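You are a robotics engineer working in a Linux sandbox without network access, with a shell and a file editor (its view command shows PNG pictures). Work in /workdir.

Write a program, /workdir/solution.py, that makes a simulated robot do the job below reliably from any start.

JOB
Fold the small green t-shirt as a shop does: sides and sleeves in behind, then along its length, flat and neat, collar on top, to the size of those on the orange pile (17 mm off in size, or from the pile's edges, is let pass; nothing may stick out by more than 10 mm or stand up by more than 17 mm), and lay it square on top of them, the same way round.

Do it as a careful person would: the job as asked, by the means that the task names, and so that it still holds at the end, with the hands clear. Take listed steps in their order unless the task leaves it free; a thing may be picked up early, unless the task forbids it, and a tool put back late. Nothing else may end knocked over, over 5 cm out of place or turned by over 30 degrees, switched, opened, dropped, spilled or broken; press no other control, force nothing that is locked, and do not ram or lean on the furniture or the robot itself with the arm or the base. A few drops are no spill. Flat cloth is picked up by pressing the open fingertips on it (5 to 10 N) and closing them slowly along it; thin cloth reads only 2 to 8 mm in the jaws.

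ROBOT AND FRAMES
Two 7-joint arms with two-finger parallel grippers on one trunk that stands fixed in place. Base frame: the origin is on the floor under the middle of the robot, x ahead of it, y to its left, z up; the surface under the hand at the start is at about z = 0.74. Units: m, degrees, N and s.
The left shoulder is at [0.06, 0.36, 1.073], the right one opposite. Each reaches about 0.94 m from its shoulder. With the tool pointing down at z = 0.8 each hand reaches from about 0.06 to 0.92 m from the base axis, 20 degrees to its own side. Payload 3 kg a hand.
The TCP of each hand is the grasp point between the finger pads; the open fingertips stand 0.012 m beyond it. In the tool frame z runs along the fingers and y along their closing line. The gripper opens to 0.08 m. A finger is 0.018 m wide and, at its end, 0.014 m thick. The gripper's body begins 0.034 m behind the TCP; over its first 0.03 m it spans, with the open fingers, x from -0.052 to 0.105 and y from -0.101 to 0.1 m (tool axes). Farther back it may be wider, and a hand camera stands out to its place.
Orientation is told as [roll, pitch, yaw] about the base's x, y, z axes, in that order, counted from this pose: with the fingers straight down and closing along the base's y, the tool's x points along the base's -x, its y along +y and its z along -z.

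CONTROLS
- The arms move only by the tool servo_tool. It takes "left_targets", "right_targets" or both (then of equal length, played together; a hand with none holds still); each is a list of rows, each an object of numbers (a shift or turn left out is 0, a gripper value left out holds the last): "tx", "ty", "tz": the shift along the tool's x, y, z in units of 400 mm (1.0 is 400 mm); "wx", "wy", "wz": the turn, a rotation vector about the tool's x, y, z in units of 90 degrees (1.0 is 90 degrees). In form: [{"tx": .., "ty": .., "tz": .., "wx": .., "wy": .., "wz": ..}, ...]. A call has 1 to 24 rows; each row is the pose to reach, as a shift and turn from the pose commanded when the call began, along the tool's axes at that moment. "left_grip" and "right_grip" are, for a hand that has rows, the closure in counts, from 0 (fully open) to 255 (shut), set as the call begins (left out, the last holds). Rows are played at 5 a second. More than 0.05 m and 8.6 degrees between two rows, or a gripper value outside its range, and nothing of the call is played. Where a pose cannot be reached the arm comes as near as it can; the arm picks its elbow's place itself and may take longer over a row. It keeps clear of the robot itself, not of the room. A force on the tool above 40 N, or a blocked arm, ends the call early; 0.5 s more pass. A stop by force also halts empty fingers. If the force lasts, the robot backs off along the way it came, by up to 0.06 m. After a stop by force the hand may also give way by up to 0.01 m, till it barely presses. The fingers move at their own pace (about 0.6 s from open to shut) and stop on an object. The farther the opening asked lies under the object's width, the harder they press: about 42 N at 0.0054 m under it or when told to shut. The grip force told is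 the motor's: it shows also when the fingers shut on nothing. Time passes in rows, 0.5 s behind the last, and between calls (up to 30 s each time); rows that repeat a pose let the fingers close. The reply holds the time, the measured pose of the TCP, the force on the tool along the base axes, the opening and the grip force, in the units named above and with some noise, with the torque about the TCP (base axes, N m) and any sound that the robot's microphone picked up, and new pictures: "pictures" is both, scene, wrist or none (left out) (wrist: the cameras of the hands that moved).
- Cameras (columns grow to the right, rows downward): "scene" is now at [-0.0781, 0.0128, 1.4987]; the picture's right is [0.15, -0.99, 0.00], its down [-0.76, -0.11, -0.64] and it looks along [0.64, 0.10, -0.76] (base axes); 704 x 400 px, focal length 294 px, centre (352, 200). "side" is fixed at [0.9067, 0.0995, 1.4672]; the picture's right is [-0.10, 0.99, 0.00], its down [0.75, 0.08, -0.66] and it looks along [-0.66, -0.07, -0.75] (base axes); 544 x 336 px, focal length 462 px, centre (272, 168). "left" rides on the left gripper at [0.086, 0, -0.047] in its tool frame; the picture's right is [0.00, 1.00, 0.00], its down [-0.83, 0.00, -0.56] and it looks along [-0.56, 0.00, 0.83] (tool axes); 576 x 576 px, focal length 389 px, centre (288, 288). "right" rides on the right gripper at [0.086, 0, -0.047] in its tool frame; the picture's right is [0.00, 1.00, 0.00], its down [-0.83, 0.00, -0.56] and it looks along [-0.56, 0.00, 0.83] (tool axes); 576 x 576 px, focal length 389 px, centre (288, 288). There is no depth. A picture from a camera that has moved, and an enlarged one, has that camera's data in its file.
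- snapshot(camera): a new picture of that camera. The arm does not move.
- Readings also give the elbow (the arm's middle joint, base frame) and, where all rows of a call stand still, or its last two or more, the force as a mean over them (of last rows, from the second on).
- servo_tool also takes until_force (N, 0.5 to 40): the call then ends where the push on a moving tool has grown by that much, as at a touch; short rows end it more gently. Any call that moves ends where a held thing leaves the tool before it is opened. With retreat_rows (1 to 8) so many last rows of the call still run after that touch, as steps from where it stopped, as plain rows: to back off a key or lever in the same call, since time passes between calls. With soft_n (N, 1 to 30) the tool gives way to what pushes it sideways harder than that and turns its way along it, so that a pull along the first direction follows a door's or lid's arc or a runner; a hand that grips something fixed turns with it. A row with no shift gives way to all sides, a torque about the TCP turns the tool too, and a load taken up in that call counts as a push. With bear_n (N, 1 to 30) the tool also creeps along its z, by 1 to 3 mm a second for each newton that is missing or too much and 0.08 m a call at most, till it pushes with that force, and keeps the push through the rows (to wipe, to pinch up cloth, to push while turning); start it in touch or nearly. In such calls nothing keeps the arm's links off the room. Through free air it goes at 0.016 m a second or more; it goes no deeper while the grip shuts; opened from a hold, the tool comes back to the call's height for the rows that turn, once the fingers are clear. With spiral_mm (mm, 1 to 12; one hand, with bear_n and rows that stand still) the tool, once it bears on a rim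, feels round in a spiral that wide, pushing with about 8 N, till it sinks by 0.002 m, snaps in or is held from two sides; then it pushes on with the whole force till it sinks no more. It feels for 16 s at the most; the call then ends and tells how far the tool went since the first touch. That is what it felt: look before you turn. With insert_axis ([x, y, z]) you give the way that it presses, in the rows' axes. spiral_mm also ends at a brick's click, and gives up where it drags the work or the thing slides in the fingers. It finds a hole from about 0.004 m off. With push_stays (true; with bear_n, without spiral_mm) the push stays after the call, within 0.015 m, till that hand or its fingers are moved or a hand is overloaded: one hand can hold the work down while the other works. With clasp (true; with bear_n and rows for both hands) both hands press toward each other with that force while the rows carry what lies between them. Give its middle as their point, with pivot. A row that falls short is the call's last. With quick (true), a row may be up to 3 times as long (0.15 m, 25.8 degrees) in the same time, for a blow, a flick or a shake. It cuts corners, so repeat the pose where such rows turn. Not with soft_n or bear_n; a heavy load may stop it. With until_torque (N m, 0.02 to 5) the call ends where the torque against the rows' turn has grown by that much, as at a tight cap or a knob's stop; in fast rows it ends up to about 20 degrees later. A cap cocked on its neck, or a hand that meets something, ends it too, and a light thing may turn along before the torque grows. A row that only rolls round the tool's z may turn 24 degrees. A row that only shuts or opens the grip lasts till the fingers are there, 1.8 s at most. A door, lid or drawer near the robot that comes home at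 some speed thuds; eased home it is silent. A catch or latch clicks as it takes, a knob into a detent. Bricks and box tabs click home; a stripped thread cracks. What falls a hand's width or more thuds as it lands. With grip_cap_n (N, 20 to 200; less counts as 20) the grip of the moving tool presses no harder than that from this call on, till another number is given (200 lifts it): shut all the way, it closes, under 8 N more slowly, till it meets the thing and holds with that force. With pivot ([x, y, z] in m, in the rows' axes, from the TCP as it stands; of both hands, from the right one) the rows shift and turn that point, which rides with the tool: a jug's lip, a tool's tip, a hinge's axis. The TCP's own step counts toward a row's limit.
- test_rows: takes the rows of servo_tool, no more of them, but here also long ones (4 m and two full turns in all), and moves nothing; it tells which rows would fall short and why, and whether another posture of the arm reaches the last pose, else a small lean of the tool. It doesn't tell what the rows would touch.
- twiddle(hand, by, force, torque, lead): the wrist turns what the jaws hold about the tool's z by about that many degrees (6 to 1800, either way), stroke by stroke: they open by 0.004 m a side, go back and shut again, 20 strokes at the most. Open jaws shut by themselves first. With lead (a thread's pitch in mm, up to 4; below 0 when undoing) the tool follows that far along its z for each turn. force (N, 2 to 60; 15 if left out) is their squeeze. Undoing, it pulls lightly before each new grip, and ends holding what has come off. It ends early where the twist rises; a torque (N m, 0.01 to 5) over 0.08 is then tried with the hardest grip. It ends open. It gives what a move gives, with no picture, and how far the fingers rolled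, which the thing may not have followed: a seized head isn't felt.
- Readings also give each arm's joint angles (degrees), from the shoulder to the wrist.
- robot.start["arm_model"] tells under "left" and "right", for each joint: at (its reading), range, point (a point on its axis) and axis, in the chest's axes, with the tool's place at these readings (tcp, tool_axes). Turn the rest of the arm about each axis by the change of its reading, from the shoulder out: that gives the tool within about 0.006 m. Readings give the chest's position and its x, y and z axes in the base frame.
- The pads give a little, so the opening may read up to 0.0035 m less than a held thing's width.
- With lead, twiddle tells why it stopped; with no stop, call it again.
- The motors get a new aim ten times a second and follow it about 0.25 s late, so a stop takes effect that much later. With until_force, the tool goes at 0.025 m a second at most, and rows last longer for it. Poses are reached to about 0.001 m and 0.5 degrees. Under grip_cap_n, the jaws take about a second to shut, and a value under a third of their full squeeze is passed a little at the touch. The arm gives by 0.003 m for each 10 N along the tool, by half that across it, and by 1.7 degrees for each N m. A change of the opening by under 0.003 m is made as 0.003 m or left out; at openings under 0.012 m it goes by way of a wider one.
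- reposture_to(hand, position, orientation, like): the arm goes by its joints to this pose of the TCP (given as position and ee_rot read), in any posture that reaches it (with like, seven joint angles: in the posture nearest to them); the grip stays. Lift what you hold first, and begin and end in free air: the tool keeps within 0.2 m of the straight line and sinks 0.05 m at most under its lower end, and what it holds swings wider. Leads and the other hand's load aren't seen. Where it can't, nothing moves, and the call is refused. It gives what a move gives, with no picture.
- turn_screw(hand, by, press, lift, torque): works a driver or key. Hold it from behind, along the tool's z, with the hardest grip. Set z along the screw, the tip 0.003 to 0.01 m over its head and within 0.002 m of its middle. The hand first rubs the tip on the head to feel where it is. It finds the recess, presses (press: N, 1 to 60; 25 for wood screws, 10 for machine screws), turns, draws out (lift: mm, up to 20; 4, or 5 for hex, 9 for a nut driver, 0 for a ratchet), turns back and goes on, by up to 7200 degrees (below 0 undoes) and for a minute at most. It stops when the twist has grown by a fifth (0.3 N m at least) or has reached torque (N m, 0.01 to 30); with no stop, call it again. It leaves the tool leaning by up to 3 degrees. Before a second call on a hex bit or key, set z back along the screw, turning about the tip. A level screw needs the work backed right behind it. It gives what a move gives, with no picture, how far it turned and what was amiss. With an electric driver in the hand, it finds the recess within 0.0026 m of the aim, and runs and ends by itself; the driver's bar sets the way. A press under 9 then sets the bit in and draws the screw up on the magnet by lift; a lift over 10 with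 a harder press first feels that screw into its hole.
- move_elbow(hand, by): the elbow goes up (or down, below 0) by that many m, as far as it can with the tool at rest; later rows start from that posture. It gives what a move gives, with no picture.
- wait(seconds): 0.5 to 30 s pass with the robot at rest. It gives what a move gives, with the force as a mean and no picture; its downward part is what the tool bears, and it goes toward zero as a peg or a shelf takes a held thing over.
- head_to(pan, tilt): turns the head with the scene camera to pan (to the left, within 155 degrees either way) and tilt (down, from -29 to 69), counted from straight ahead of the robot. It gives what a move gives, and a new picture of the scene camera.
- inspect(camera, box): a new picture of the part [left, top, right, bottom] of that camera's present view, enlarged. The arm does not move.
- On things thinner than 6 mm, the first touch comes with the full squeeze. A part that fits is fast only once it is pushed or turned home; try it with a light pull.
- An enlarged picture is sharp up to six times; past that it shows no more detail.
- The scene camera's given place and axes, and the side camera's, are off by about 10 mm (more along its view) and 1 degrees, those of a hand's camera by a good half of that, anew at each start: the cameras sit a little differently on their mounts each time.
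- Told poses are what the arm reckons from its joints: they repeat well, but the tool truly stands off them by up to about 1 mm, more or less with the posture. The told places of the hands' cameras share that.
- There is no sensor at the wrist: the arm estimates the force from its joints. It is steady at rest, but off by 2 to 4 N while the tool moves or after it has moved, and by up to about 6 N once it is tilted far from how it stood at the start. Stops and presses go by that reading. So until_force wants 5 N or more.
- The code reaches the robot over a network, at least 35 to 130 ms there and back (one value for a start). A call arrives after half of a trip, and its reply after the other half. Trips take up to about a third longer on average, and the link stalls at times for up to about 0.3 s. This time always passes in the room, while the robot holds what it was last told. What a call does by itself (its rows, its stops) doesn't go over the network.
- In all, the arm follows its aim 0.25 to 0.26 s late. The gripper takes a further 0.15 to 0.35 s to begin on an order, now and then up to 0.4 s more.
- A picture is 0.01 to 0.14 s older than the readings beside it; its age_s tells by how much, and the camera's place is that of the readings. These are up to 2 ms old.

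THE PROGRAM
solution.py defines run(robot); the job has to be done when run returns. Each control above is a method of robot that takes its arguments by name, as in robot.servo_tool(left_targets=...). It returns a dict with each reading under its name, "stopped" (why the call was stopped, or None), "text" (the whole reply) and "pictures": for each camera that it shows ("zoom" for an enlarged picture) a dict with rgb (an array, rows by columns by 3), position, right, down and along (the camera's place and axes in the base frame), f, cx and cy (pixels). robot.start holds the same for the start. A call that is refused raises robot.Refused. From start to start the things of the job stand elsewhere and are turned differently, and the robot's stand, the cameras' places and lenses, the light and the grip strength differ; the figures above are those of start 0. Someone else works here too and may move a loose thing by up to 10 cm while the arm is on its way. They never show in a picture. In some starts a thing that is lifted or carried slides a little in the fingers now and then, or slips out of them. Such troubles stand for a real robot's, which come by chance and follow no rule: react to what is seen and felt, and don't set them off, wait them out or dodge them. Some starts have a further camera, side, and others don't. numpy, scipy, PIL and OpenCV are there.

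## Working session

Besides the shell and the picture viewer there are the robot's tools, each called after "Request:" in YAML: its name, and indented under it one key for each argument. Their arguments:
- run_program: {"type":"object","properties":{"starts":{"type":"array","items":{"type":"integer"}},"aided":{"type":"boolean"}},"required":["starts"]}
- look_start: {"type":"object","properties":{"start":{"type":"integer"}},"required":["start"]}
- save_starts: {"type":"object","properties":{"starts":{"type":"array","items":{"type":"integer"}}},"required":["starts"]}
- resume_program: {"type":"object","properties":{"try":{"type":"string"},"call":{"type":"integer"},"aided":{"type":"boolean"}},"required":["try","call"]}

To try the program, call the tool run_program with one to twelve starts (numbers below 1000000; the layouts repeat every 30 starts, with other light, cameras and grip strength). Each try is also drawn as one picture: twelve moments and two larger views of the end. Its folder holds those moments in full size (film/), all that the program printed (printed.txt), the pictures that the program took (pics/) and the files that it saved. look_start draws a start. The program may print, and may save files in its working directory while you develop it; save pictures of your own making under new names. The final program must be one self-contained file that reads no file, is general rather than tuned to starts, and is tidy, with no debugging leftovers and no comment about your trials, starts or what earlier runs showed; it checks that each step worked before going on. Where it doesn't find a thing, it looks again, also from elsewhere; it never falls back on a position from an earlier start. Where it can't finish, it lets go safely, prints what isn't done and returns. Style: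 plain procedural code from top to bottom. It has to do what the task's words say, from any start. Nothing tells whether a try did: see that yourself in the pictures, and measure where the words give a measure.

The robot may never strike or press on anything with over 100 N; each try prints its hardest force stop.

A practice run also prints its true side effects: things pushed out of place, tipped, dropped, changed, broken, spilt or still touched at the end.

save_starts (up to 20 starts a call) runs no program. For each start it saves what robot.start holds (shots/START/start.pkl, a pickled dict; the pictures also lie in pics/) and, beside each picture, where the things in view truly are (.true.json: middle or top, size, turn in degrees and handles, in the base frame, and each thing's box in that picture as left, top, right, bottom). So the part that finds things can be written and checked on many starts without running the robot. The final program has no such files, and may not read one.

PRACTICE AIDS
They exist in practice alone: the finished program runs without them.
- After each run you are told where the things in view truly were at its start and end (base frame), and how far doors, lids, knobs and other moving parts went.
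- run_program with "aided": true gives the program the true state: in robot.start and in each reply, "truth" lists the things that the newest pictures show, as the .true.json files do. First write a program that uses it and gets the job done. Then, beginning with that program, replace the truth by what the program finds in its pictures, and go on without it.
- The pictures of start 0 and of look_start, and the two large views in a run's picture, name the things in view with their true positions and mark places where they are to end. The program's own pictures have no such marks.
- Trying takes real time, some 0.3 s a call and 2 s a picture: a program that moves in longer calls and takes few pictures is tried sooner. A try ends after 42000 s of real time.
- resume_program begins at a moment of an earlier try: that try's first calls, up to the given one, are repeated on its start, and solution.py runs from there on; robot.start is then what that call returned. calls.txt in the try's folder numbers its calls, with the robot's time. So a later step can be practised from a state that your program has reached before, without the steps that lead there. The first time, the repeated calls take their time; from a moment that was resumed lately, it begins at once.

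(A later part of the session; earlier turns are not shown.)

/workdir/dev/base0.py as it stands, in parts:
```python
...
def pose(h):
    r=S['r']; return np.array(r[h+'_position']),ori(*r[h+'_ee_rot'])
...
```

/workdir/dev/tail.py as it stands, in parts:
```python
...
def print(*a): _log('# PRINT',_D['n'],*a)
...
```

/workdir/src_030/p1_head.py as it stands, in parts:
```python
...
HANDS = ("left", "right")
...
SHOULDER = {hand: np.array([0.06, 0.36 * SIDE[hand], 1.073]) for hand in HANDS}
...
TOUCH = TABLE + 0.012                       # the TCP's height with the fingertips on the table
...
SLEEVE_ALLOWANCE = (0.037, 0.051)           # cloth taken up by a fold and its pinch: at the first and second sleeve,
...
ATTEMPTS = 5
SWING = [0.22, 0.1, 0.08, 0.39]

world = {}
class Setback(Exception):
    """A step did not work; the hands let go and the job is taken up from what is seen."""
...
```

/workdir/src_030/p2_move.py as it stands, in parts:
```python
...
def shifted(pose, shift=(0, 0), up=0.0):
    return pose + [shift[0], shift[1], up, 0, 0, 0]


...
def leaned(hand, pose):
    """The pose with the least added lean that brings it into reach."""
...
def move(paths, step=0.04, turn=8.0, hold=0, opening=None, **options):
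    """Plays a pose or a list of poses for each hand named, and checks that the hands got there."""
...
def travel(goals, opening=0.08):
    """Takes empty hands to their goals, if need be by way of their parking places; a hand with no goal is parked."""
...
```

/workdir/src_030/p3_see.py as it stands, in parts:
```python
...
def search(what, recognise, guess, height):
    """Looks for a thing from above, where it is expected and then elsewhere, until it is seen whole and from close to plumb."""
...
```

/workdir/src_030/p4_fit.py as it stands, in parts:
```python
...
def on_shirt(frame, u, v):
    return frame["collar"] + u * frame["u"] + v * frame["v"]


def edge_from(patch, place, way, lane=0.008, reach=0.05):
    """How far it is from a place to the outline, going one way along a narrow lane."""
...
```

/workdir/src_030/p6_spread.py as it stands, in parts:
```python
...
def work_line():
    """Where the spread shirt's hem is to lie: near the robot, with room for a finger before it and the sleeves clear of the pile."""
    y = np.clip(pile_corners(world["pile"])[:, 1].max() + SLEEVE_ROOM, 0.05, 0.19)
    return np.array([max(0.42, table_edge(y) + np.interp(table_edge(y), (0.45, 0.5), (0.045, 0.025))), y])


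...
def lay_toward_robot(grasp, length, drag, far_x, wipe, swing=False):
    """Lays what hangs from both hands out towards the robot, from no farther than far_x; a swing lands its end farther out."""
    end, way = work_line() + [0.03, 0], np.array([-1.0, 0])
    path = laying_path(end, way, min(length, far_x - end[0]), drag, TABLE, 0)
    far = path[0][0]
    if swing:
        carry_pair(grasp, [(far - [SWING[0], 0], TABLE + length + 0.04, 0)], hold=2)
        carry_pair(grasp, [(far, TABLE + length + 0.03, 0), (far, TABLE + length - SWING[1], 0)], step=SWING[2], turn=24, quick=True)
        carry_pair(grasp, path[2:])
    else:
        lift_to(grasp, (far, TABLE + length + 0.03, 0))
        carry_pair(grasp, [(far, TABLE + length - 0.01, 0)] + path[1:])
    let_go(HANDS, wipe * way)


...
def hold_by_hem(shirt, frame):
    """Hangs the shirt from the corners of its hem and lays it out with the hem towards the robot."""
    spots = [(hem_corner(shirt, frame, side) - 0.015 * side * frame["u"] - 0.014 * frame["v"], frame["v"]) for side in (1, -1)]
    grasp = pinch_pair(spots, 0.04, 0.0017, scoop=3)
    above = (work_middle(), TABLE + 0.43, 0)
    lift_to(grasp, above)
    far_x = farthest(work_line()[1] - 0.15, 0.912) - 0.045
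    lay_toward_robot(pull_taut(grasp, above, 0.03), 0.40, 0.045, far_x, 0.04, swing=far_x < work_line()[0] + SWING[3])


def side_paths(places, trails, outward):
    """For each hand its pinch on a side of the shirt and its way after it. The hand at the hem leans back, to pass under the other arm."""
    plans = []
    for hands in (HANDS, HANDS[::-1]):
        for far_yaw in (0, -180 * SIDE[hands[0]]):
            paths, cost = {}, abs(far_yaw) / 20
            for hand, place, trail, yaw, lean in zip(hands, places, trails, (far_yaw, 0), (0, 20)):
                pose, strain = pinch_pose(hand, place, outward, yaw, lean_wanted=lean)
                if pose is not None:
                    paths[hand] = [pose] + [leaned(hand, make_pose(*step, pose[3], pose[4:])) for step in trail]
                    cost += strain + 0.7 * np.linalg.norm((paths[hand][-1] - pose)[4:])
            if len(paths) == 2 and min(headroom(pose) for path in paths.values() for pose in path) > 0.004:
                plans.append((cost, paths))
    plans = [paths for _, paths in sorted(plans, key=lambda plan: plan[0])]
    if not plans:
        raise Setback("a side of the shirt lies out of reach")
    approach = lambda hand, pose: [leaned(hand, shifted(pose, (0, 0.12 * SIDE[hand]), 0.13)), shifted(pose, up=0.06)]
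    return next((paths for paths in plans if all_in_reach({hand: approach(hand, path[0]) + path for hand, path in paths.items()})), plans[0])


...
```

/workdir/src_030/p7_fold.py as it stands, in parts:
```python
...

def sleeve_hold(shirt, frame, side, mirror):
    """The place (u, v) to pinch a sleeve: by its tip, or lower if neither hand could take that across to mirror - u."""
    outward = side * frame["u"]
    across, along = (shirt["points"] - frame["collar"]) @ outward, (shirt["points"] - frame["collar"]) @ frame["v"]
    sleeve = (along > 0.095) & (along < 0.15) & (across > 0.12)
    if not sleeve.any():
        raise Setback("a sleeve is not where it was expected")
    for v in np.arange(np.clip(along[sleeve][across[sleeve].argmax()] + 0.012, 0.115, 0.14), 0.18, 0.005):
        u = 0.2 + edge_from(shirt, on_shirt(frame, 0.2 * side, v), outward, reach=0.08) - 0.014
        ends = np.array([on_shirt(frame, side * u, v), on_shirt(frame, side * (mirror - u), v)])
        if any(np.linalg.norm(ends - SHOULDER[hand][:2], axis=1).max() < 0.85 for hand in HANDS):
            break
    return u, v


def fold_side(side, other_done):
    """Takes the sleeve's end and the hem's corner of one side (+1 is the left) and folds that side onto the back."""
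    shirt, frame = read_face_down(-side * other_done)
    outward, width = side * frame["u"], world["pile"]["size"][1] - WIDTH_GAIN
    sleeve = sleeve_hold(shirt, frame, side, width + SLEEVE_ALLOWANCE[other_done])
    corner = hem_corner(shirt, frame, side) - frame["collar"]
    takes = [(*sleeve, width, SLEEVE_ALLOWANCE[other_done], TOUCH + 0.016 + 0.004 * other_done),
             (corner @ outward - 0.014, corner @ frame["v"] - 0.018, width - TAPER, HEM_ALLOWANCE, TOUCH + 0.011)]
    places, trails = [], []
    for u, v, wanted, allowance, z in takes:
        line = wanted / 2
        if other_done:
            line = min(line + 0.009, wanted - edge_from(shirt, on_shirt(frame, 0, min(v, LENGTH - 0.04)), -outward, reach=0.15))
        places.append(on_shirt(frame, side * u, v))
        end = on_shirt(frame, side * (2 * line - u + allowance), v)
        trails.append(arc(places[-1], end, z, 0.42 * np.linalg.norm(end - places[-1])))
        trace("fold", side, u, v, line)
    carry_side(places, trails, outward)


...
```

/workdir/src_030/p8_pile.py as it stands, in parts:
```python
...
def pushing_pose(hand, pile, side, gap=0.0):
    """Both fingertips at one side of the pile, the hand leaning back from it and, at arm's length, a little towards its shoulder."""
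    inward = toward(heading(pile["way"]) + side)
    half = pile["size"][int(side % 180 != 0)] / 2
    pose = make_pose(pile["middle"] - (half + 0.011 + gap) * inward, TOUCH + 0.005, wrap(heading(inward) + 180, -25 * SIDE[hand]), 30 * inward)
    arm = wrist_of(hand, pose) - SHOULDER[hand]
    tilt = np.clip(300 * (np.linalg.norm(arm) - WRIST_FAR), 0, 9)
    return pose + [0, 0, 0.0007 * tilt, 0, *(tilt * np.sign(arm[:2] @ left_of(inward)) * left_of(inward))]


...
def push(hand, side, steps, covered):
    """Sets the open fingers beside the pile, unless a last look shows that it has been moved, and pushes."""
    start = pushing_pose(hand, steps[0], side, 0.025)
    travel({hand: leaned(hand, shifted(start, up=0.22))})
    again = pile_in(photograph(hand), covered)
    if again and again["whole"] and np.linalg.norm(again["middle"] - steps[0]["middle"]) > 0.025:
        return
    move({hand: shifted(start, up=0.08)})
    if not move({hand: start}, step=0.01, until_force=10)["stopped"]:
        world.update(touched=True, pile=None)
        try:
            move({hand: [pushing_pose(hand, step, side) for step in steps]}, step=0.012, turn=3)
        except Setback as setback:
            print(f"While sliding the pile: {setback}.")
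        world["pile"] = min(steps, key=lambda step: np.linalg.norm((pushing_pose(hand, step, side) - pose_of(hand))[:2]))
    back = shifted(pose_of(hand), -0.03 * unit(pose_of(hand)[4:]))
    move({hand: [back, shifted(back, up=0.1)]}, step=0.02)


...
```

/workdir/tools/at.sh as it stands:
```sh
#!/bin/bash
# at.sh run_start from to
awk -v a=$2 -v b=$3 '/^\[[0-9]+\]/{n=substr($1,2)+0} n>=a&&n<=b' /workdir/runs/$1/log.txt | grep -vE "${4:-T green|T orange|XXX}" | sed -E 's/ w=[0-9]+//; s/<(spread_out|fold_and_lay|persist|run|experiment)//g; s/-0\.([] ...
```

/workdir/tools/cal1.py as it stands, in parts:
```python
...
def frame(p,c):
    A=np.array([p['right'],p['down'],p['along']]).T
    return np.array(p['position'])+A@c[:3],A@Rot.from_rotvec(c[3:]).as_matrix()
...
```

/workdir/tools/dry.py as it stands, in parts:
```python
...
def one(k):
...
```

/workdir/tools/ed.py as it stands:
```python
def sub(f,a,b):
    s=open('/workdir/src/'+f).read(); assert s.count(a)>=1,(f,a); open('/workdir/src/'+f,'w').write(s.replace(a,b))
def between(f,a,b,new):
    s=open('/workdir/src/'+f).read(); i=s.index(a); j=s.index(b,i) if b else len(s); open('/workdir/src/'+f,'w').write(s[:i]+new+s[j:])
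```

```bash
cd /workdir && python tools/fetchsim.py > /tmp/f9.txt & cd /workdir; sleep 2; sed -i 's/WRIST_FAR), 0, 9)/WRIST_FAR), 0, 0)/' src/p8_pile.py; python tools/fetchsim.py > /tmp/f0.txt; sed -i 's/WRIST_FAR), 0, 0)/WRIST_FAR), 0, 4)/' src/p8_pile.py; python tools/fetchsim.py > /tmp/f4.txt; sed -i 's/WRIST_FAR), 0, 4)/WRIST_FAR), 0, 9)/' src/p8_pile.py; wait; sed -E 's/ [0-9.]+s$//; s/wl.*\] //' /tmp/f9.txt > /tmp/g9; for k in 0 4; do sed -E 's/ [0-9.]+s$//; s/wl.*\] //' /tmp/f$k.txt > /tmp/g$k; done; cat /tmp/g0; echo; grep -E '^ ?(14|26|6|8|19|25) ' /tmp/g4; echo; grep -E '^ ?(14|26|6|8|19|25) ' /tmp/g9
```

```text
 0 e0.32 (0.54,-0.31,-11) y0.11 c0.009 c0.009 | c0.000 |
 1 e0.32 (0.63,-0.34, -3) y0.11 c0.081 r90>(0.63,-0.25,7) c0.000 | r-90>(0.64,-0.33,-4) c0.009 |
 2 e0.27 (0.60,-0.40,-32) y0.11 c0.172 r90>(0.64,-0.22,6) c0.000 | r-90>(0.59,-0.41,-34) c0.013 |
 3 e0.27 (0.49,-0.38,-23) y0.11 c0.056 r90>(0.51,-0.30,-12) c0.000 | r-90>(0.49,-0.38,-22) c0.006 |
 4 e0.32 (0.65,-0.26, 18) y0.13 c0.000 c0.000 | c0.000 |
 5 e0.37 (0.59,-0.36,-24) y0.11 c0.117 r90>(0.63,-0.22,-1) c0.001 | r-90>(0.59,-0.36,-28) c0.006 |
 6 e0.42 (0.70,-0.46,-10) y0.11 c0.232 r90>(0.67,-0.26,29) c0.000 | r-90>(0.70,-0.46,-14) c0.007 |
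 7 e0.32 (0.60,-0.43, 13) y0.11 c0.080 r90>(0.58,-0.33,15) c0.000 | r-90>(0.61,-0.42,10) c0.014 |
 8 e0.42 (0.71,-0.41,-17) y0.11 c0.221 r90>(0.70,-0.20,26) c0.000 | r-90>(0.72,-0.41,-20) c0.016 |
 9 e0.42 (0.65,-0.34,-15) y0.11 c0.124 r90>(0.66,-0.20,8) c0.000 | r-90>(0.65,-0.33,-16) c0.006 |
10 e0.42 (0.61,-0.41,-11) y0.11 c0.142 r90>(0.61,-0.29,13) c0.000 | r-90>(0.62,-0.42,-12) c0.008 |
11 e0.42 (0.62,-0.25, -4) y0.13 c0.018 c0.018 | c0.000 |
12 e0.27 (0.58,-0.32, 20) y0.11 c0.000 c0.000 | c0.000 |
13 e0.37 (0.61,-0.35, 19) y0.11 c0.019 c0.019 | c0.000 |
14 e0.52 (0.80,-0.36,-14) y0.15 c0.255 c0.255 | c0.000 |
15 e0.37 (0.55,-0.25,  9) y0.13 c0.000 c0.000 | c0.000 |
16 e0.27 (0.49,-0.47,-18) y0.11 c0.121 r90>(0.51,-0.35,-0) c0.000 | r-90>(0.50,-0.48,-21) c0.017 |
17 e0.32 (0.61,-0.42, 21) y0.11 c0.066 r90>(0.59,-0.35,25) c0.000 | r-90>(0.62,-0.42,16) c0.008 |
18 e0.32 (0.56,-0.30,-28) y0.11 c0.065 r90>(0.60,-0.21,-8) c0.000 | r-90>(0.57,-0.29,-30) c0.011 |
19 e0.42 (0.74,-0.35,-15) y0.11 c0.196 r90>(0.73,-0.18,18) c0.021 | r-90>(0.74,-0.35,-19) c0.008 |
20 e0.37 (0.57,-0.39,-22) y0.11 c0.120 r90>(0.59,-0.26,5) c0.000 | r-90>(0.57,-0.39,-22) c0.005 |
21 e0.32 (0.65,-0.41,  1) y0.11 c0.139 r90>(0.63,-0.28,15) c0.000 | r-90>(0.65,-0.41,0) c0.002 |
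22 e0.32 (0.51,-0.41,-24) y0.11 c0.101 r90>(0.54,-0.30,-6) c0.000 | r-90>(0.52,-0.40,-24) c0.012 |
23 e0.32 (0.52,-0.23, 22) y0.17 c0.000 c0.000 | c0.000 |
24 e0.37 (0.66,-0.30,-10) y0.11 c0.100 r90>(0.67,-0.18,4) c0.004 | r-90>(0.67,-0.31,-14) c0.008 |
25 e0.42 (0.70,-0.41,  4) y0.11 c0.167 r90>(0.66,-0.28,27) c0.000 | r-90>(0.70,-0.42,4) c0.003 |
26 e0.42 (0.71,-0.23,-20) y0.17 c0.118 r90>(0.74,-0.10,7) l-90>(0.73,-0.11,9) c0.004 | l-90>(0.74,-0.21,-4) c0.041 |
27 e0.32 (0.59,-0.33, 27) y0.11 c0.000 c0.000 | c0.000 |
28 e0.37 (0.64,-0.36,  0) y0.11 c0.100 r90>(0.62,-0.27,13) c0.000 | r-90>(0.64,-0.37,1) c0.002 |
29 e0.42 (0.67,-0.29,-10) y0.11 c0.097 r90>(0.67,-0.17,4) c0.000 | r-90>(0.67,-0.29,-14) c0.007 |

 6 e0.42 (0.70,-0.46,-10) y0.11 c0.232 r90>(0.67,-0.26,29) c0.000 | r-90>(0.70,-0.46,-14) c0.007 |
 8 e0.42 (0.71,-0.41,-17) y0.11 c0.221 r90>(0.70,-0.20,26) c0.000 | r-90>(0.72,-0.41,-20) c0.016 |
14 e0.52 (0.80,-0.36,-14) y0.15 c0.255 c0.255 | c0.000 |
19 e0.42 (0.74,-0.35,-15) y0.11 c0.196 r90>(0.73,-0.18,18) c0.021 | r-90>(0.74,-0.35,-19) c0.008 |
25 e0.42 (0.70,-0.41,  4) y0.11 c0.167 r90>(0.66,-0.28,27) c0.000 | r-90>(0.70,-0.42,4) c0.003 |
26 e0.42 (0.71,-0.23,-20) y0.17 c0.118 r90>(0.74,-0.10,7) l-90>(0.73,-0.11,9) c0.004 | r-90>(0.72,-0.24,-18) c0.011 |

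 6 e0.42 (0.70,-0.46,-10) y0.11 c0.232 r90>(0.67,-0.26,29) c0.000 | r-90>(0.70,-0.46,-14) c0.007 |
 8 e0.42 (0.71,-0.41,-17) y0.11 c0.221 r90>(0.70,-0.20,26) c0.000 | r-90>(0.72,-0.41,-20) c0.016 |
14 e0.52 (0.80,-0.36,-14) y0.15 c0.255 r90>(0.77,-0.15,29) c0.010 | r-90>(0.81,-0.37,-10) c0.008 |
19 e0.42 (0.74,-0.35,-15) y0.11 c0.196 r90>(0.73,-0.18,18) c0.018 | r-90>(0.74,-0.34,-17) c0.006 |
25 e0.42 (0.70,-0.41,  4) y0.11 c0.167 r90>(0.67,-0.28,30) c0.000 | r-90>(0.72,-0.41,-4) c0.021 |
26 e0.42 (0.71,-0.23,-20) y0.17 c0.118 r90>(0.73,-0.10,6) c0.014 | l-90>(0.73,-0.22,-13) c0.023 |
```

```bash
cd /workdir && tools/at.sh 030_start281 148 158 'T orange|    q' | sed -E 's/corners.*//' | cut -c1-210; python tools/att.py '02[67]_*' 2>&1 | grep -oE 'given up: [a-z ]*[^0-9]*' | sort | uniq -c; grep -h 'given up' runs/02[67]_*/log.txt runs/030*/log.txt | sed -E 's/.*given up//; s/[0-9]+//g' | sort | uniq -c; grep -hE '^# [0-9]+ laid' runs/02[67]_*/log.txt runs/030*/log.txt | wc -l
```

```text
[148] t=275.3 photograph<look_down<search<find_shirt<find_shirt 
    T green [[0.477,0.132,0.763],[0.462,0.144,0.756],[0.771,0.081,0.756],[0.787,0.173,0.767]] neck [0.882,0.144,0.742] top 0.778 
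# 148 strip [0.1731,0.174,0.1729,0.1648,0.1528] 0.4403 [-0.9998,0.0181]
[149] t=279.3 travel<pinch<pinch_pair<fold_length l:[0.4721,0.2012,0.8104][8,-16,-92] F[-1,0,0] w0.052 r:[0.476,0.0758,0.8071][-8,-16,90] F[1,-1,-2] w0.0516 
    T green [[0.477,0.132,0.763],[0.462,0.144,0.756],[0.771,0.081,0.756],[0.787,0.173,0.767]] neck [0.882,0.144,0.742] top 0.778 
[150] t=282.7 pinch<pinch_pair<fold_length l:[0.4723,0.2002,0.7603][8,-16,-92] F[-1,-2,0] w0.052 r:[0.4775,0.0764,0.7599][-8,-16,90] F[0,0,-1] w0.0516 
    T green [[0.477,0.133,0.763],[0.462,0.144,0.756],[0.771,0.081,0.756],[0.787,0.173,0.767]] neck [0.882,0.144,0.742] top 0.778 
[151] t=283.9 stay<pinch<pinch_pair<fold_length l:[0.4722,0.1994,0.7592][8,-16,-92] F[-1,0,8] w0.0516 r:[0.4777,0.0766,0.7595][-8,-16,90] F[-2,-2,5] w0.052 
    T green [[0.477,0.133,0.763],[0.462,0.144,0.756],[0.771,0.081,0.756],[0.787,0.173,0.767]] neck [0.882,0.144,0.742] top 0.778 
[152] t=286.1 stay<pinch<pinch_pair<fold_length l:[0.4727,0.1988,0.7573][8,-16,-92] F[-2,-2,6] w0.0028 r:[0.4793,0.0781,0.7572][-9,-16,90] F[-1,-1,6] w0.004 
    T green [[0.464,0.136,0.756],[0.455,0.151,0.754],[0.764,0.08,0.756],[0.784,0.172,0.767]] neck [0.878,0.137,0.742] top 0.777 
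# 152 pinch [0.0028,0.004]
[153] t=290.4 carry<carry_pair<fold_length l:[0.754,0.1923,0.7741][1,-16,-95] F[-1,0,-1] w0.0028 r:[0.7507,0.0721,0.7729][-4,-19,86] F[0,0,-1] w0.0036 
    T green [[0.788,0.114,0.769],[0.741,0.146,0.783],[0.667,0.063,0.754],[0.699,0.158,0.759]] neck [0.783,0.113,0.742] top 0.786 
[154] t=291.7 stay<let_go<fold_length l:[0.7541,0.1923,0.7745][1,-16,-95] F[-1,-1,0] w0.02 r:[0.7511,0.0725,0.7727][-4,-19,85] F[-1,-2,-2] w0.0196 
    T green [[0.794,0.116,0.755],[0.739,0.146,0.785],[0.667,0.063,0.754],[0.699,0.157,0.759]] neck [0.783,0.113,0.742] top 0.785 
[155] t=293.4 let_go<fold_length l:[0.7888,0.1915,0.8595][1,-16,-95] F[0,-1,-1] w0.02 r:[0.7867,0.0718,0.8581][-16,-27,89] F[0,0,-1] w0.0196 
    T green [[0.796,0.119,0.742],[0.804,0.138,0.749],[0.666,0.063,0.754],[0.698,0.157,0.759]] neck [0.782,0.113,0.742] top 0.776 
[156] t=294.6 stay<let_go<fold_length l:[0.7889,0.1914,0.8595][1,-16,-95] F[0,-1,-2] w0.0 r:[0.7865,0.0717,0.8577][-16,-27,89] F[0,-2,-1] w0.0 
    T green [[0.796,0.119,0.742],[0.804,0.138,0.749],[0.666,0.063,0.754],[0.698,0.157,0.759]] neck [0.782,0.113,0.742] top 0.776 
[157] t=297.7 travel<look_down<search<find_shirt l:[0.6134,0.1327,1.093][0,34,180] F[0,-1,1] w0.08 r:[0.3988,-0.5189,1.051][0,0,60] F[1,-1,-2] w0.08 
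    T green [[0.796,0.119,0.742],[0.804,0.138,0.749],[0.666,0.063,0.754],[0.698,0.157,0.759]] neck [0.782,0.113,0.742] top 0.776 
[158] t=297.7 photograph<look_down<search<find_shirt<find_shirt 
    T green [[0.796,0.119,0.742],[0.804,0.138,0.749],[0.666,0.063,0.754],[0.698,0.157,0.759]] neck [0.782,0.113,0.742] top 0.776 
# 158 packet [0.6955,0.1169] -3.186 [0.2175,0.1854] [[0.5911,0.2142],[0.5854,0.0348]]
      1 : a hand fell short of its place.
      1 : a hand would strike the table or the pile.
      1 : a move was stopped: stopped in row  (left hand): the arm was blocked (arm near the other arm); the commanded pose is now the measured one.
      1 : a move was stopped: stopped in row  (left hand): the force on the tool passed its limit at  N (the readings are from after the stop); the commanded pose is now the measured one.
      5 : the green shirt is not to be seen.
      1 : the shirt is folded off the pile's size by  mm.
      7 : the shirt is off the pile's size or edges by  mm.
      7 : the shirt is off the pile's width with its sides folded in by  mm.
      1 : the shirt sticks out by  mm.
      1 : the shirt would not lie flat.
28
```

```bash
cd /workdir && cat > /tmp/p.py <<'E'
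import re,glob,numpy as np
R=[]
for d in sorted(glob.glob('/workdir/runs/02[5-7]_start*')+glob.glob('/workdir/runs/03*_start*')):
    log=open(d+'/log.txt').read()
    for part in re.split(r'# \d+ attempt',log)[1:]:
        i=part.rfind(' strip ')
        if i<0: continue
        p=part[i:]; w=re.search(r'# \d+ pinch (\S+)',p); l=re.search(r'laid (\S+)',p)
        n=re.findall(r'neck (\S+)',p[:p.find(' packet ')])
        if w and l and n: R.append((min(eval(w.group(1))),d[-12:],w.group(1),l.group(1),(np.array(eval(n[-1]))-eval(n[0]))[:2].round(3)))
for r in sorted(R,key=lambda r:r[0]): print(*r[1:])
E
python /tmp/p.py
```

```text
027_start233 [0.0023,0.0032] [0.0121,0.,0.0085] [-0.056 -0.006]
027_start239 [0.0025,0.004] [0.0093,0.004,0.0045] [-0.051 -0.015]
027_start221 [0.0026,0.0032] [0.0065,0.001,0.0115] [-0.08   0.003]
027_start218 [0.0035,0.0027] [0.0065,0.,0.0055] [-0.044 -0.004]
026_start205 [0.0028,0.0028] [0.0247,0.002,0.0055] [-0.051 -0.013]
030_start281 [0.0028,0.004] [0.0087,0.021,0.0065] [-0.1   -0.031]
026_start188 [0.0029,0.0032] [0.0156,0.001,0.007] [-0.043 -0.013]
026_start197 [0.003,0.003] [0.0186,0.005,0.0065] [-0.011 -0.008]
027_start227 [0.003,0.003] [0.0153,0.,0.005] [-0.013 -0.007]
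027_start227 [0.0053,0.003] [0.0058,0.,0.007] [-0.018 -0.004]
027_start229 [0.0042,0.003] [0.0129,0.,0.004] [-0.033 -0.021]
027_start266 [0.0048,0.003] [0.0097,0.001,0.005] [-0.09   0.014]
025_start171 [0.0053,0.0031] [0.0069,0.0025,0.013] [-0.021  0.004]
025_start171 [0.0031,0.0039] [0.0088,0.001,0.009] [-0.013 -0.008]
026_start193 [0.0034,0.0031] [0.008,0.,0.0055] [-0.016 -0.002]
030_start356 [0.0031,0.0047] [0.0039,0.002,0.008] [-0.095 -0.019]
025_start158 [0.0223,0.0032] [0.0181,0.,0.011] [-0.025  0.004]
025_start165 [0.0036,0.0032] [0.0239,0.0095,0.022] [-0.036 -0.026]
025_start165 [0.0032,0.0032] [0.0144,0.,0.0215] [-0.015 -0.014]
027_start218 [0.004,0.0032] [0.0192,0.007,0.0075] [-0.059 -0.017]
027_start235 [0.0032,0.0042] [0.0128,0.,0.006] [-0.065 -0.015]
026_start209 [0.0037,0.0034] [0.0299,0.015,0.0085] [-0.063  0.01 ]
027_start214 [0.0034,0.0035] [0.0109,0.,0.0085] [-0.021 -0.005]
030_start332 [0.0049,0.0034] [0.0071,0.,0.005] [-0.015 -0.007]
026_start208 [0.0037,0.0035] [0.0073,0.001,0.0055] [-0.017 -0.011]
025_start162 [0.0038,0.0036] [0.009,0.,0.0055] [-0.022 -0.011]
030_start301 [0.0046,0.0036] [0.0127,0.,0.008] [-0.018 -0.007]
026_start203 [0.0037,0.0055] [0.0132,0.,0.008] [-0.048 -0.002]
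026_start202 [0.0041,0.0038] [0.0092,0.,0.005] [-0.021 -0.01 ]
026_start204 [0.0049,0.0038] [0.01,0.,0.006] [-0.036 -0.003]
025_start155 [0.0043,0.0039] [0.0035,0.,0.014] [-0.024 -0.008]
025_start161 [0.004,0.0041] [0.0062,0.001,0.0125] [-0.078  0.011]
026_start207 [0.0043,0.004] [0.0116,0.001,0.0045] [-0.023 -0.005]
030_start326 [0.004,0.0045] [0.0081,0.001,0.0087] [-0.107  0.003]
025_start160 [0.0042,0.0045] [0.016,0.,0.01] [-0.007 -0.002]
025_start168 [0.0042,0.0042] [0.0061,0.0015,0.016] [-0.015 -0.004]
025_start152 [0.005,0.0043] [0.0067,0.,0.0095] [-0.016 -0.007]
030_start296 [0.0043,0.005] [0.0036,0.001,0.0085] [-0.111 -0.014]
025_start152 [0.005,0.0044] [0.0079,0.,0.0075] [-0.016 -0.01 ]
025_start159 [0.005,0.0046] [0.011,0.,0.0135] [-0.022  0.   ]
025_start161 [0.0049,0.0046] [0.0114,0.001,0.009] [-0.055  0.006]
025_start170 [0.0064,0.0046] [0.0101,0.,0.0165] [-0.027 -0.012]
030_start344 [0.005,0.0065] [0.0201,0.,0.008] [-0.134  0.   ]
025_start165 [0.0264,0.0272] [0.022,0.0115,0.01] [-0.027  0.004]
```

```bash
cd /workdir && python - <<'E'
exec(open('/workdir/tools/ed.py').read())
between('p7_fold.py','def sleeve_hold(','def fold_side(','''def sleeve_tip(shirt, frame, side):
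    """The place (u, v) to pinch a sleeve."""
    outward = side * frame["u"]
    across, along = (shirt["points"] - frame["collar"]) @ outward, (shirt["points"] - frame["collar"]) @ frame["v"]
    sleeve = (along > 0.095) & (along < 0.15) & (across > 0.12)
    if not sleeve.any():
        raise Setback("a sleeve is not where it was expected")
    v = np.clip(along[sleeve][across[sleeve].argmax()] + 0.012, 0.108, 0.135)
    return 0.2 + edge_from(shirt, on_shirt(frame, 0.2 * side, v), outward, reach=0.08) - 0.014, v


def landing_place(frame, side, pinched, u, v):
    """Where a pinch is taken to: (u, v), or nearer the hem if neither hand can take it there."""
    for lower in np.arange(0, 0.06, 0.005):
        end = on_shirt(frame, side * (u + 0.15 * lower), v + lower)
        if any(np.linalg.norm(end - shoulder[:2]) < 0.845 and np.linalg.norm(pinched - shoulder[:2]) < 0.86 for shoulder in SHOULDER.values()):
            break
    return end


''')
sub('p7_fold.py','''    sleeve = sleeve_hold(shirt, frame, side, width + SLEEVE_ALLOWANCE[other_done])
''','')
sub('p7_fold.py','[(*sleeve, width,','[(*sleeve_tip(shirt, frame, side), width,')
sub('p7_fold.py','end = on_shirt(frame, side * (2 * line - u + allowance), v)','end = landing_place(frame, side, places[-1], 2 * line - u + allowance, v)')
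sub('p6_spread.py','''    plans = []
    for hands in (HANDS, HANDS[::-1]):''','''    plans, leans = [], (0, np.interp(places[1][0], (0.5, 0.54), (20, 36)))
    for hands in (HANDS, HANDS[::-1]):''')
sub('p6_spread.py','(far_yaw, 0), (0, 20))','(far_yaw, 0), leans)')
sub('p6_spread.py','far - [SWING[0], 0]','far + 0.3 * way')
sub('p6_spread.py','length - SWING[1], 0)], step=SWING[2]','length - 0.1, 0)], step=0.14')
sub('p6_spread.py','work_line()[0] + SWING[3]','work_line()[0] + 0.385')
sub('p1_head.py','SWING = [0.22, 0.1, 0.08, 0.39]\n','')
sub('p8_pile.py','0.0007 * tilt','0.0004 * tilt')
sub('p8_pile.py','''    start = pushing_pose(hand, steps[0], side, 0.025)
    travel({hand: leaned(hand, shifted(start, up=0.22))})
''','''    start, path = pushing_pose(hand, steps[0], side, 0.025), [pushing_pose(hand, step, side) for step in steps]
    travel({hand: leaned(hand, shifted(start, up=0.22))})
''')
sub('p8_pile.py','''    move({hand: shifted(start, up=0.08)})
''','''    tilted = max(pose[2] for pose in path) > TOUCH + 0.006  # then a wide hand would meet only the top shirt with one finger
    move({hand: shifted(start, up=0.08)}, opening=0.045 if tilted else 0.08)
''')
sub('p8_pile.py','move({hand: [pushing_pose(hand, step, side) for step in steps]}, step=0.012','move({hand: path}, step=0.012')
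E
python tools/dry.py; sed -i 's/for k in (14,)/for k in (14,26,6,0)/' /tmp/d1.py; python /tmp/d1.py | uniq; cat > /tmp/d2.py <<'E'
NOMAIN=1
exec(open('/workdir/tools/dry.py').read())
_p=pinch_pose
def pinch_pose(*a,**k):
    r=_p(*a,**k)
    if 'sweep' in k and a[0]=='right':
        p=world['pile']; world['pile']=None; r2=_p(*a,**k); world['pile']=p
        print('   ',a[1].round(2),r[0],'no pile:',r2[0])
    return r
np.set_printoptions(suppress=True,precision=2)
for k in (14,26,11): one(k)
E
python /tmp/d2.py
```

```text
11 e0.42 wl[0.46 0.13] | brush-1: a sleeve lies out of reach  lean0
14 e0.52 wl[0.54 0.05] | brush-1: a sleeve lies out of reach  lean0
26 e0.42 wl[0.46 0.17] | brush-1: a sleeve lies out of reach  lean0
  plan l [   0.77   -0.09 -180.     32.      0.  ]>[ 0.77  0.22 32.    0.  ] hr0.017 r [ 0.56 -0.09  0.   20.    0.  ]>[ 0.56  0.22 20.    0.  ] hr0.012 gap-0.048
brush-1 ['brush_sleeve'] [   0.673    0.05     1.173 -180.      34.       0.   ] [ 0.4  -0.52  1.05 60.   -0.   -0.  ]
  plan l [ 0.85  0.27  0.   12.    0.  ]>[ 0.84  0.03 26.76 -6.17] hr0.009 r [ 0.56  0.19  0.   20.    0.  ]>[ 0.56  0.09 20.    0.  ] hr0.012 gap-0.011
  plan l [   0.85    0.27 -180.     12.      0.  ]>[ 0.84  0.03 26.76 -6.17] hr0.033 r [ 0.56  0.19  0.   20.    0.  ]>[ 0.56  0.09 20.    0.  ] hr0.012 gap-0.011
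  plan r [  0.85  -0.17 -15.    19.32  -5.18]>[ 0.8   0.05 29.81  0.65] hr0.009 l [ 0.56 -0.09  0.   20.    0.  ]>[ 0.56  0.05 20.    0.  ] hr0.012 gap0.026
  plan r [  0.85  -0.17 165.    19.32  -5.18]>[ 0.8   0.05 29.81  0.65] hr0.030 l [ 0.56 -0.09  0.   20.    0.  ]>[ 0.56  0.05 20.    0.  ] hr0.012 gap0.026
14 e0.52 wl[0.54 0.05] | brush-1: a sleeve lies out of reach  lean0
  plan l [0.73 0.03 0.   0.   0.  ]>[0.73 0.34 0.   0.  ] hr0.050 r [ 0.48  0.03  0.   20.    0.  ]>[ 0.48  0.34 23.07  5.16] hr0.012 gap0.026
  plan l [   0.73    0.03 -180.     -0.      0.  ]>[0.73 0.34 0.   0.  ] hr0.050 r [ 0.48  0.03  0.   20.    0.  ]>[ 0.48  0.34 23.07  5.16] hr0.012 gap0.026
brush-1 ['brush_sleeve'] [   0.591    0.169    1.173 -180.      34.       0.   ] [ 0.4  -0.52  1.05 60.    0.    0.  ]
  plan l [0.77 0.39 0.   0.   0.  ]>[0.77 0.15 0.   0.  ] hr0.050 r [ 0.48  0.31  0.   20.    0.  ]>[ 0.48  0.21 20.    0.  ] hr0.012 gap0.029
  plan l [   0.77    0.39 -180.     -0.     -0.  ]>[ 0.77  0.15  0.   -0.  ] hr0.050 r [ 0.48  0.31  0.   20.    0.  ]>[ 0.48  0.21 20.    0.  ] hr0.012 gap0.029
  plan l [  0.77  -0.05 -45.    14.14 -14.14]>[  0.77   0.18  14.14 -14.14] hr0.012 r [ 0.48  0.03  0.   20.    0.  ]>[ 0.48  0.17 20.    0.  ] hr0.012 gap0.031
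26 e0.42 wl[0.46 0.17] | brush-1: a sleeve lies out of reach  lean0
  plan l [ 0.73 -0.09  0.   16.    0.  ]>[ 0.73  0.22 16.    0.  ] hr0.020 r [ 0.48 -0.09  0.   20.    0.  ]>[ 0.48  0.22 20.    0.  ] hr0.012 gap0.016
  plan l [   0.73   -0.09 -180.     16.      0.  ]>[ 0.73  0.22 16.    0.  ] hr0.034 r [ 0.48 -0.09  0.   20.    0.  ]>[ 0.48  0.22 20.    0.  ] hr0.012 gap0.016
  plan l [0.77 0.27 0.   0.   0.  ]>[ 0.77  0.03  5.45 -2.5 ] hr0.050 r [ 0.48  0.19  0.   20.    0.  ]>[ 0.48  0.09 20.    0.  ] hr0.012 gap0.030
  plan l [   0.77    0.27 -180.     -0.     -0.  ]>[ 0.77  0.03  5.45 -2.5 ] hr0.050 r [ 0.48  0.19  0.   20.    0.  ]>[ 0.48  0.09 20.    0.  ] hr0.012 gap0.030
  plan r [ 0.77 -0.17  0.    0.    0.  ]>[ 0.77  0.06 17.25 10.12] hr0.030 l [ 0.48 -0.09  0.   20.    0.  ]>[ 0.48  0.05 20.    0.  ] hr0.012 gap0.085
  plan r [  0.77  -0.17 180.    -0.     0.  ]>[ 0.77  0.06 17.25 10.12] hr0.037 l [ 0.48 -0.09  0.   20.    0.  ]>[ 0.48  0.05 20.    0.  ] hr0.012 gap0.085
 6 e0.42 wl[0.46 0.05]
  plan l [ 0.73 -0.06  0.   12.    0.  ]>[ 0.73  0.25 12.    0.  ] hr0.027 r [ 0.44 -0.06  0.   20.    0.  ]>[ 0.44  0.25 20.    0.  ] hr0.012 gap0.041
  plan l [   0.73   -0.06 -180.     12.      0.  ]>[ 0.73  0.25 12.    0.  ] hr0.038 r [ 0.44 -0.06  0.   20.    0.  ]>[ 0.44  0.25 20.    0.  ] hr0.012 gap0.041
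  plan l [0.73 0.3  0.   0.   0.  ]>[0.73 0.06 0.   0.  ] hr0.050 r [ 0.44  0.22  0.   20.    0.  ]>[ 0.44  0.12 20.    0.  ] hr0.012 gap0.057
  plan l [   0.73    0.3  -180.     -0.     -0.  ]>[ 0.73  0.06  0.   -0.  ] hr0.050 r [ 0.44  0.22  0.   20.    0.  ]>[ 0.44  0.12 20.    0.  ] hr0.012 gap0.057
  plan r [ 0.73 -0.14  0.    0.    0.  ]>[0.73 0.09 9.97 6.68] hr0.045 l [ 0.44 -0.06  0.   20.    0.  ]>[ 0.44  0.08 20.    0.  ] hr0.012 gap0.110
  plan r [  0.73  -0.14 180.    -0.     0.  ]>[0.73 0.09 9.97 6.68] hr0.048 l [ 0.44 -0.06  0.   20.    0.  ]>[ 0.44  0.08 20.    0.  ] hr0.012 gap0.110
  plan l [   0.73   -0.14 -180.     32.      0.  ]>[ 0.73  0.09 32.    0.  ] hr0.017 r [ 0.44 -0.06  0.   20.    0.  ]>[ 0.44  0.08 20.    0.  ] hr0.012 gap0.027
 0 e0.32 wl[0.42 0.08]
    [ 0.86 -0.06] None no pile: [  0.86  -0.07   0.76 191.57  35.27   7.22]
    [ 0.85 -0.09] None no pile: [  0.85  -0.09   0.76 191.57  27.43   5.61]
    [ 0.85 -0.11] None no pile: [  0.85  -0.11   0.76 191.57  23.51   4.81]
brush-1 ['brush_sleeve'] [   0.67    0.05    1.17 -180.     34.      0.  ] [ 0.4  -0.52  1.05 60.   -0.   -0.  ]
    [0.78 0.05] None no pile: [  0.78   0.05   0.76 191.57  23.51   4.81]
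    [0.77 0.03] None no pile: [ 0.77  0.03  0.76 56.57 11.02 16.69]
    [0.77 0.01] None no pile: [ 0.77  0.01  0.76 71.57  5.06 15.18]
brush-1 ['brush_sleeve'] [   0.59    0.17    1.17 -180.     34.      0.  ] [ 0.4  -0.52  1.05 60.    0.    0.  ]
    [0.78 0.01] None no pile: [ 0.78  0.01  0.76 71.57  6.32 18.97]
    [ 0.77 -0.01] None no pile: [ 0.77 -0.01  0.76 71.57  5.06 15.18]
    [ 0.76 -0.03] None no pile: [ 0.76 -0.03  0.76 71.57  2.53  7.59]
brush-1 ['brush_sleeve'] [   0.59    0.13    1.17 -180.     34.      0.  ] [ 0.4  -0.52  1.05 60.    0.    0.  ]
```

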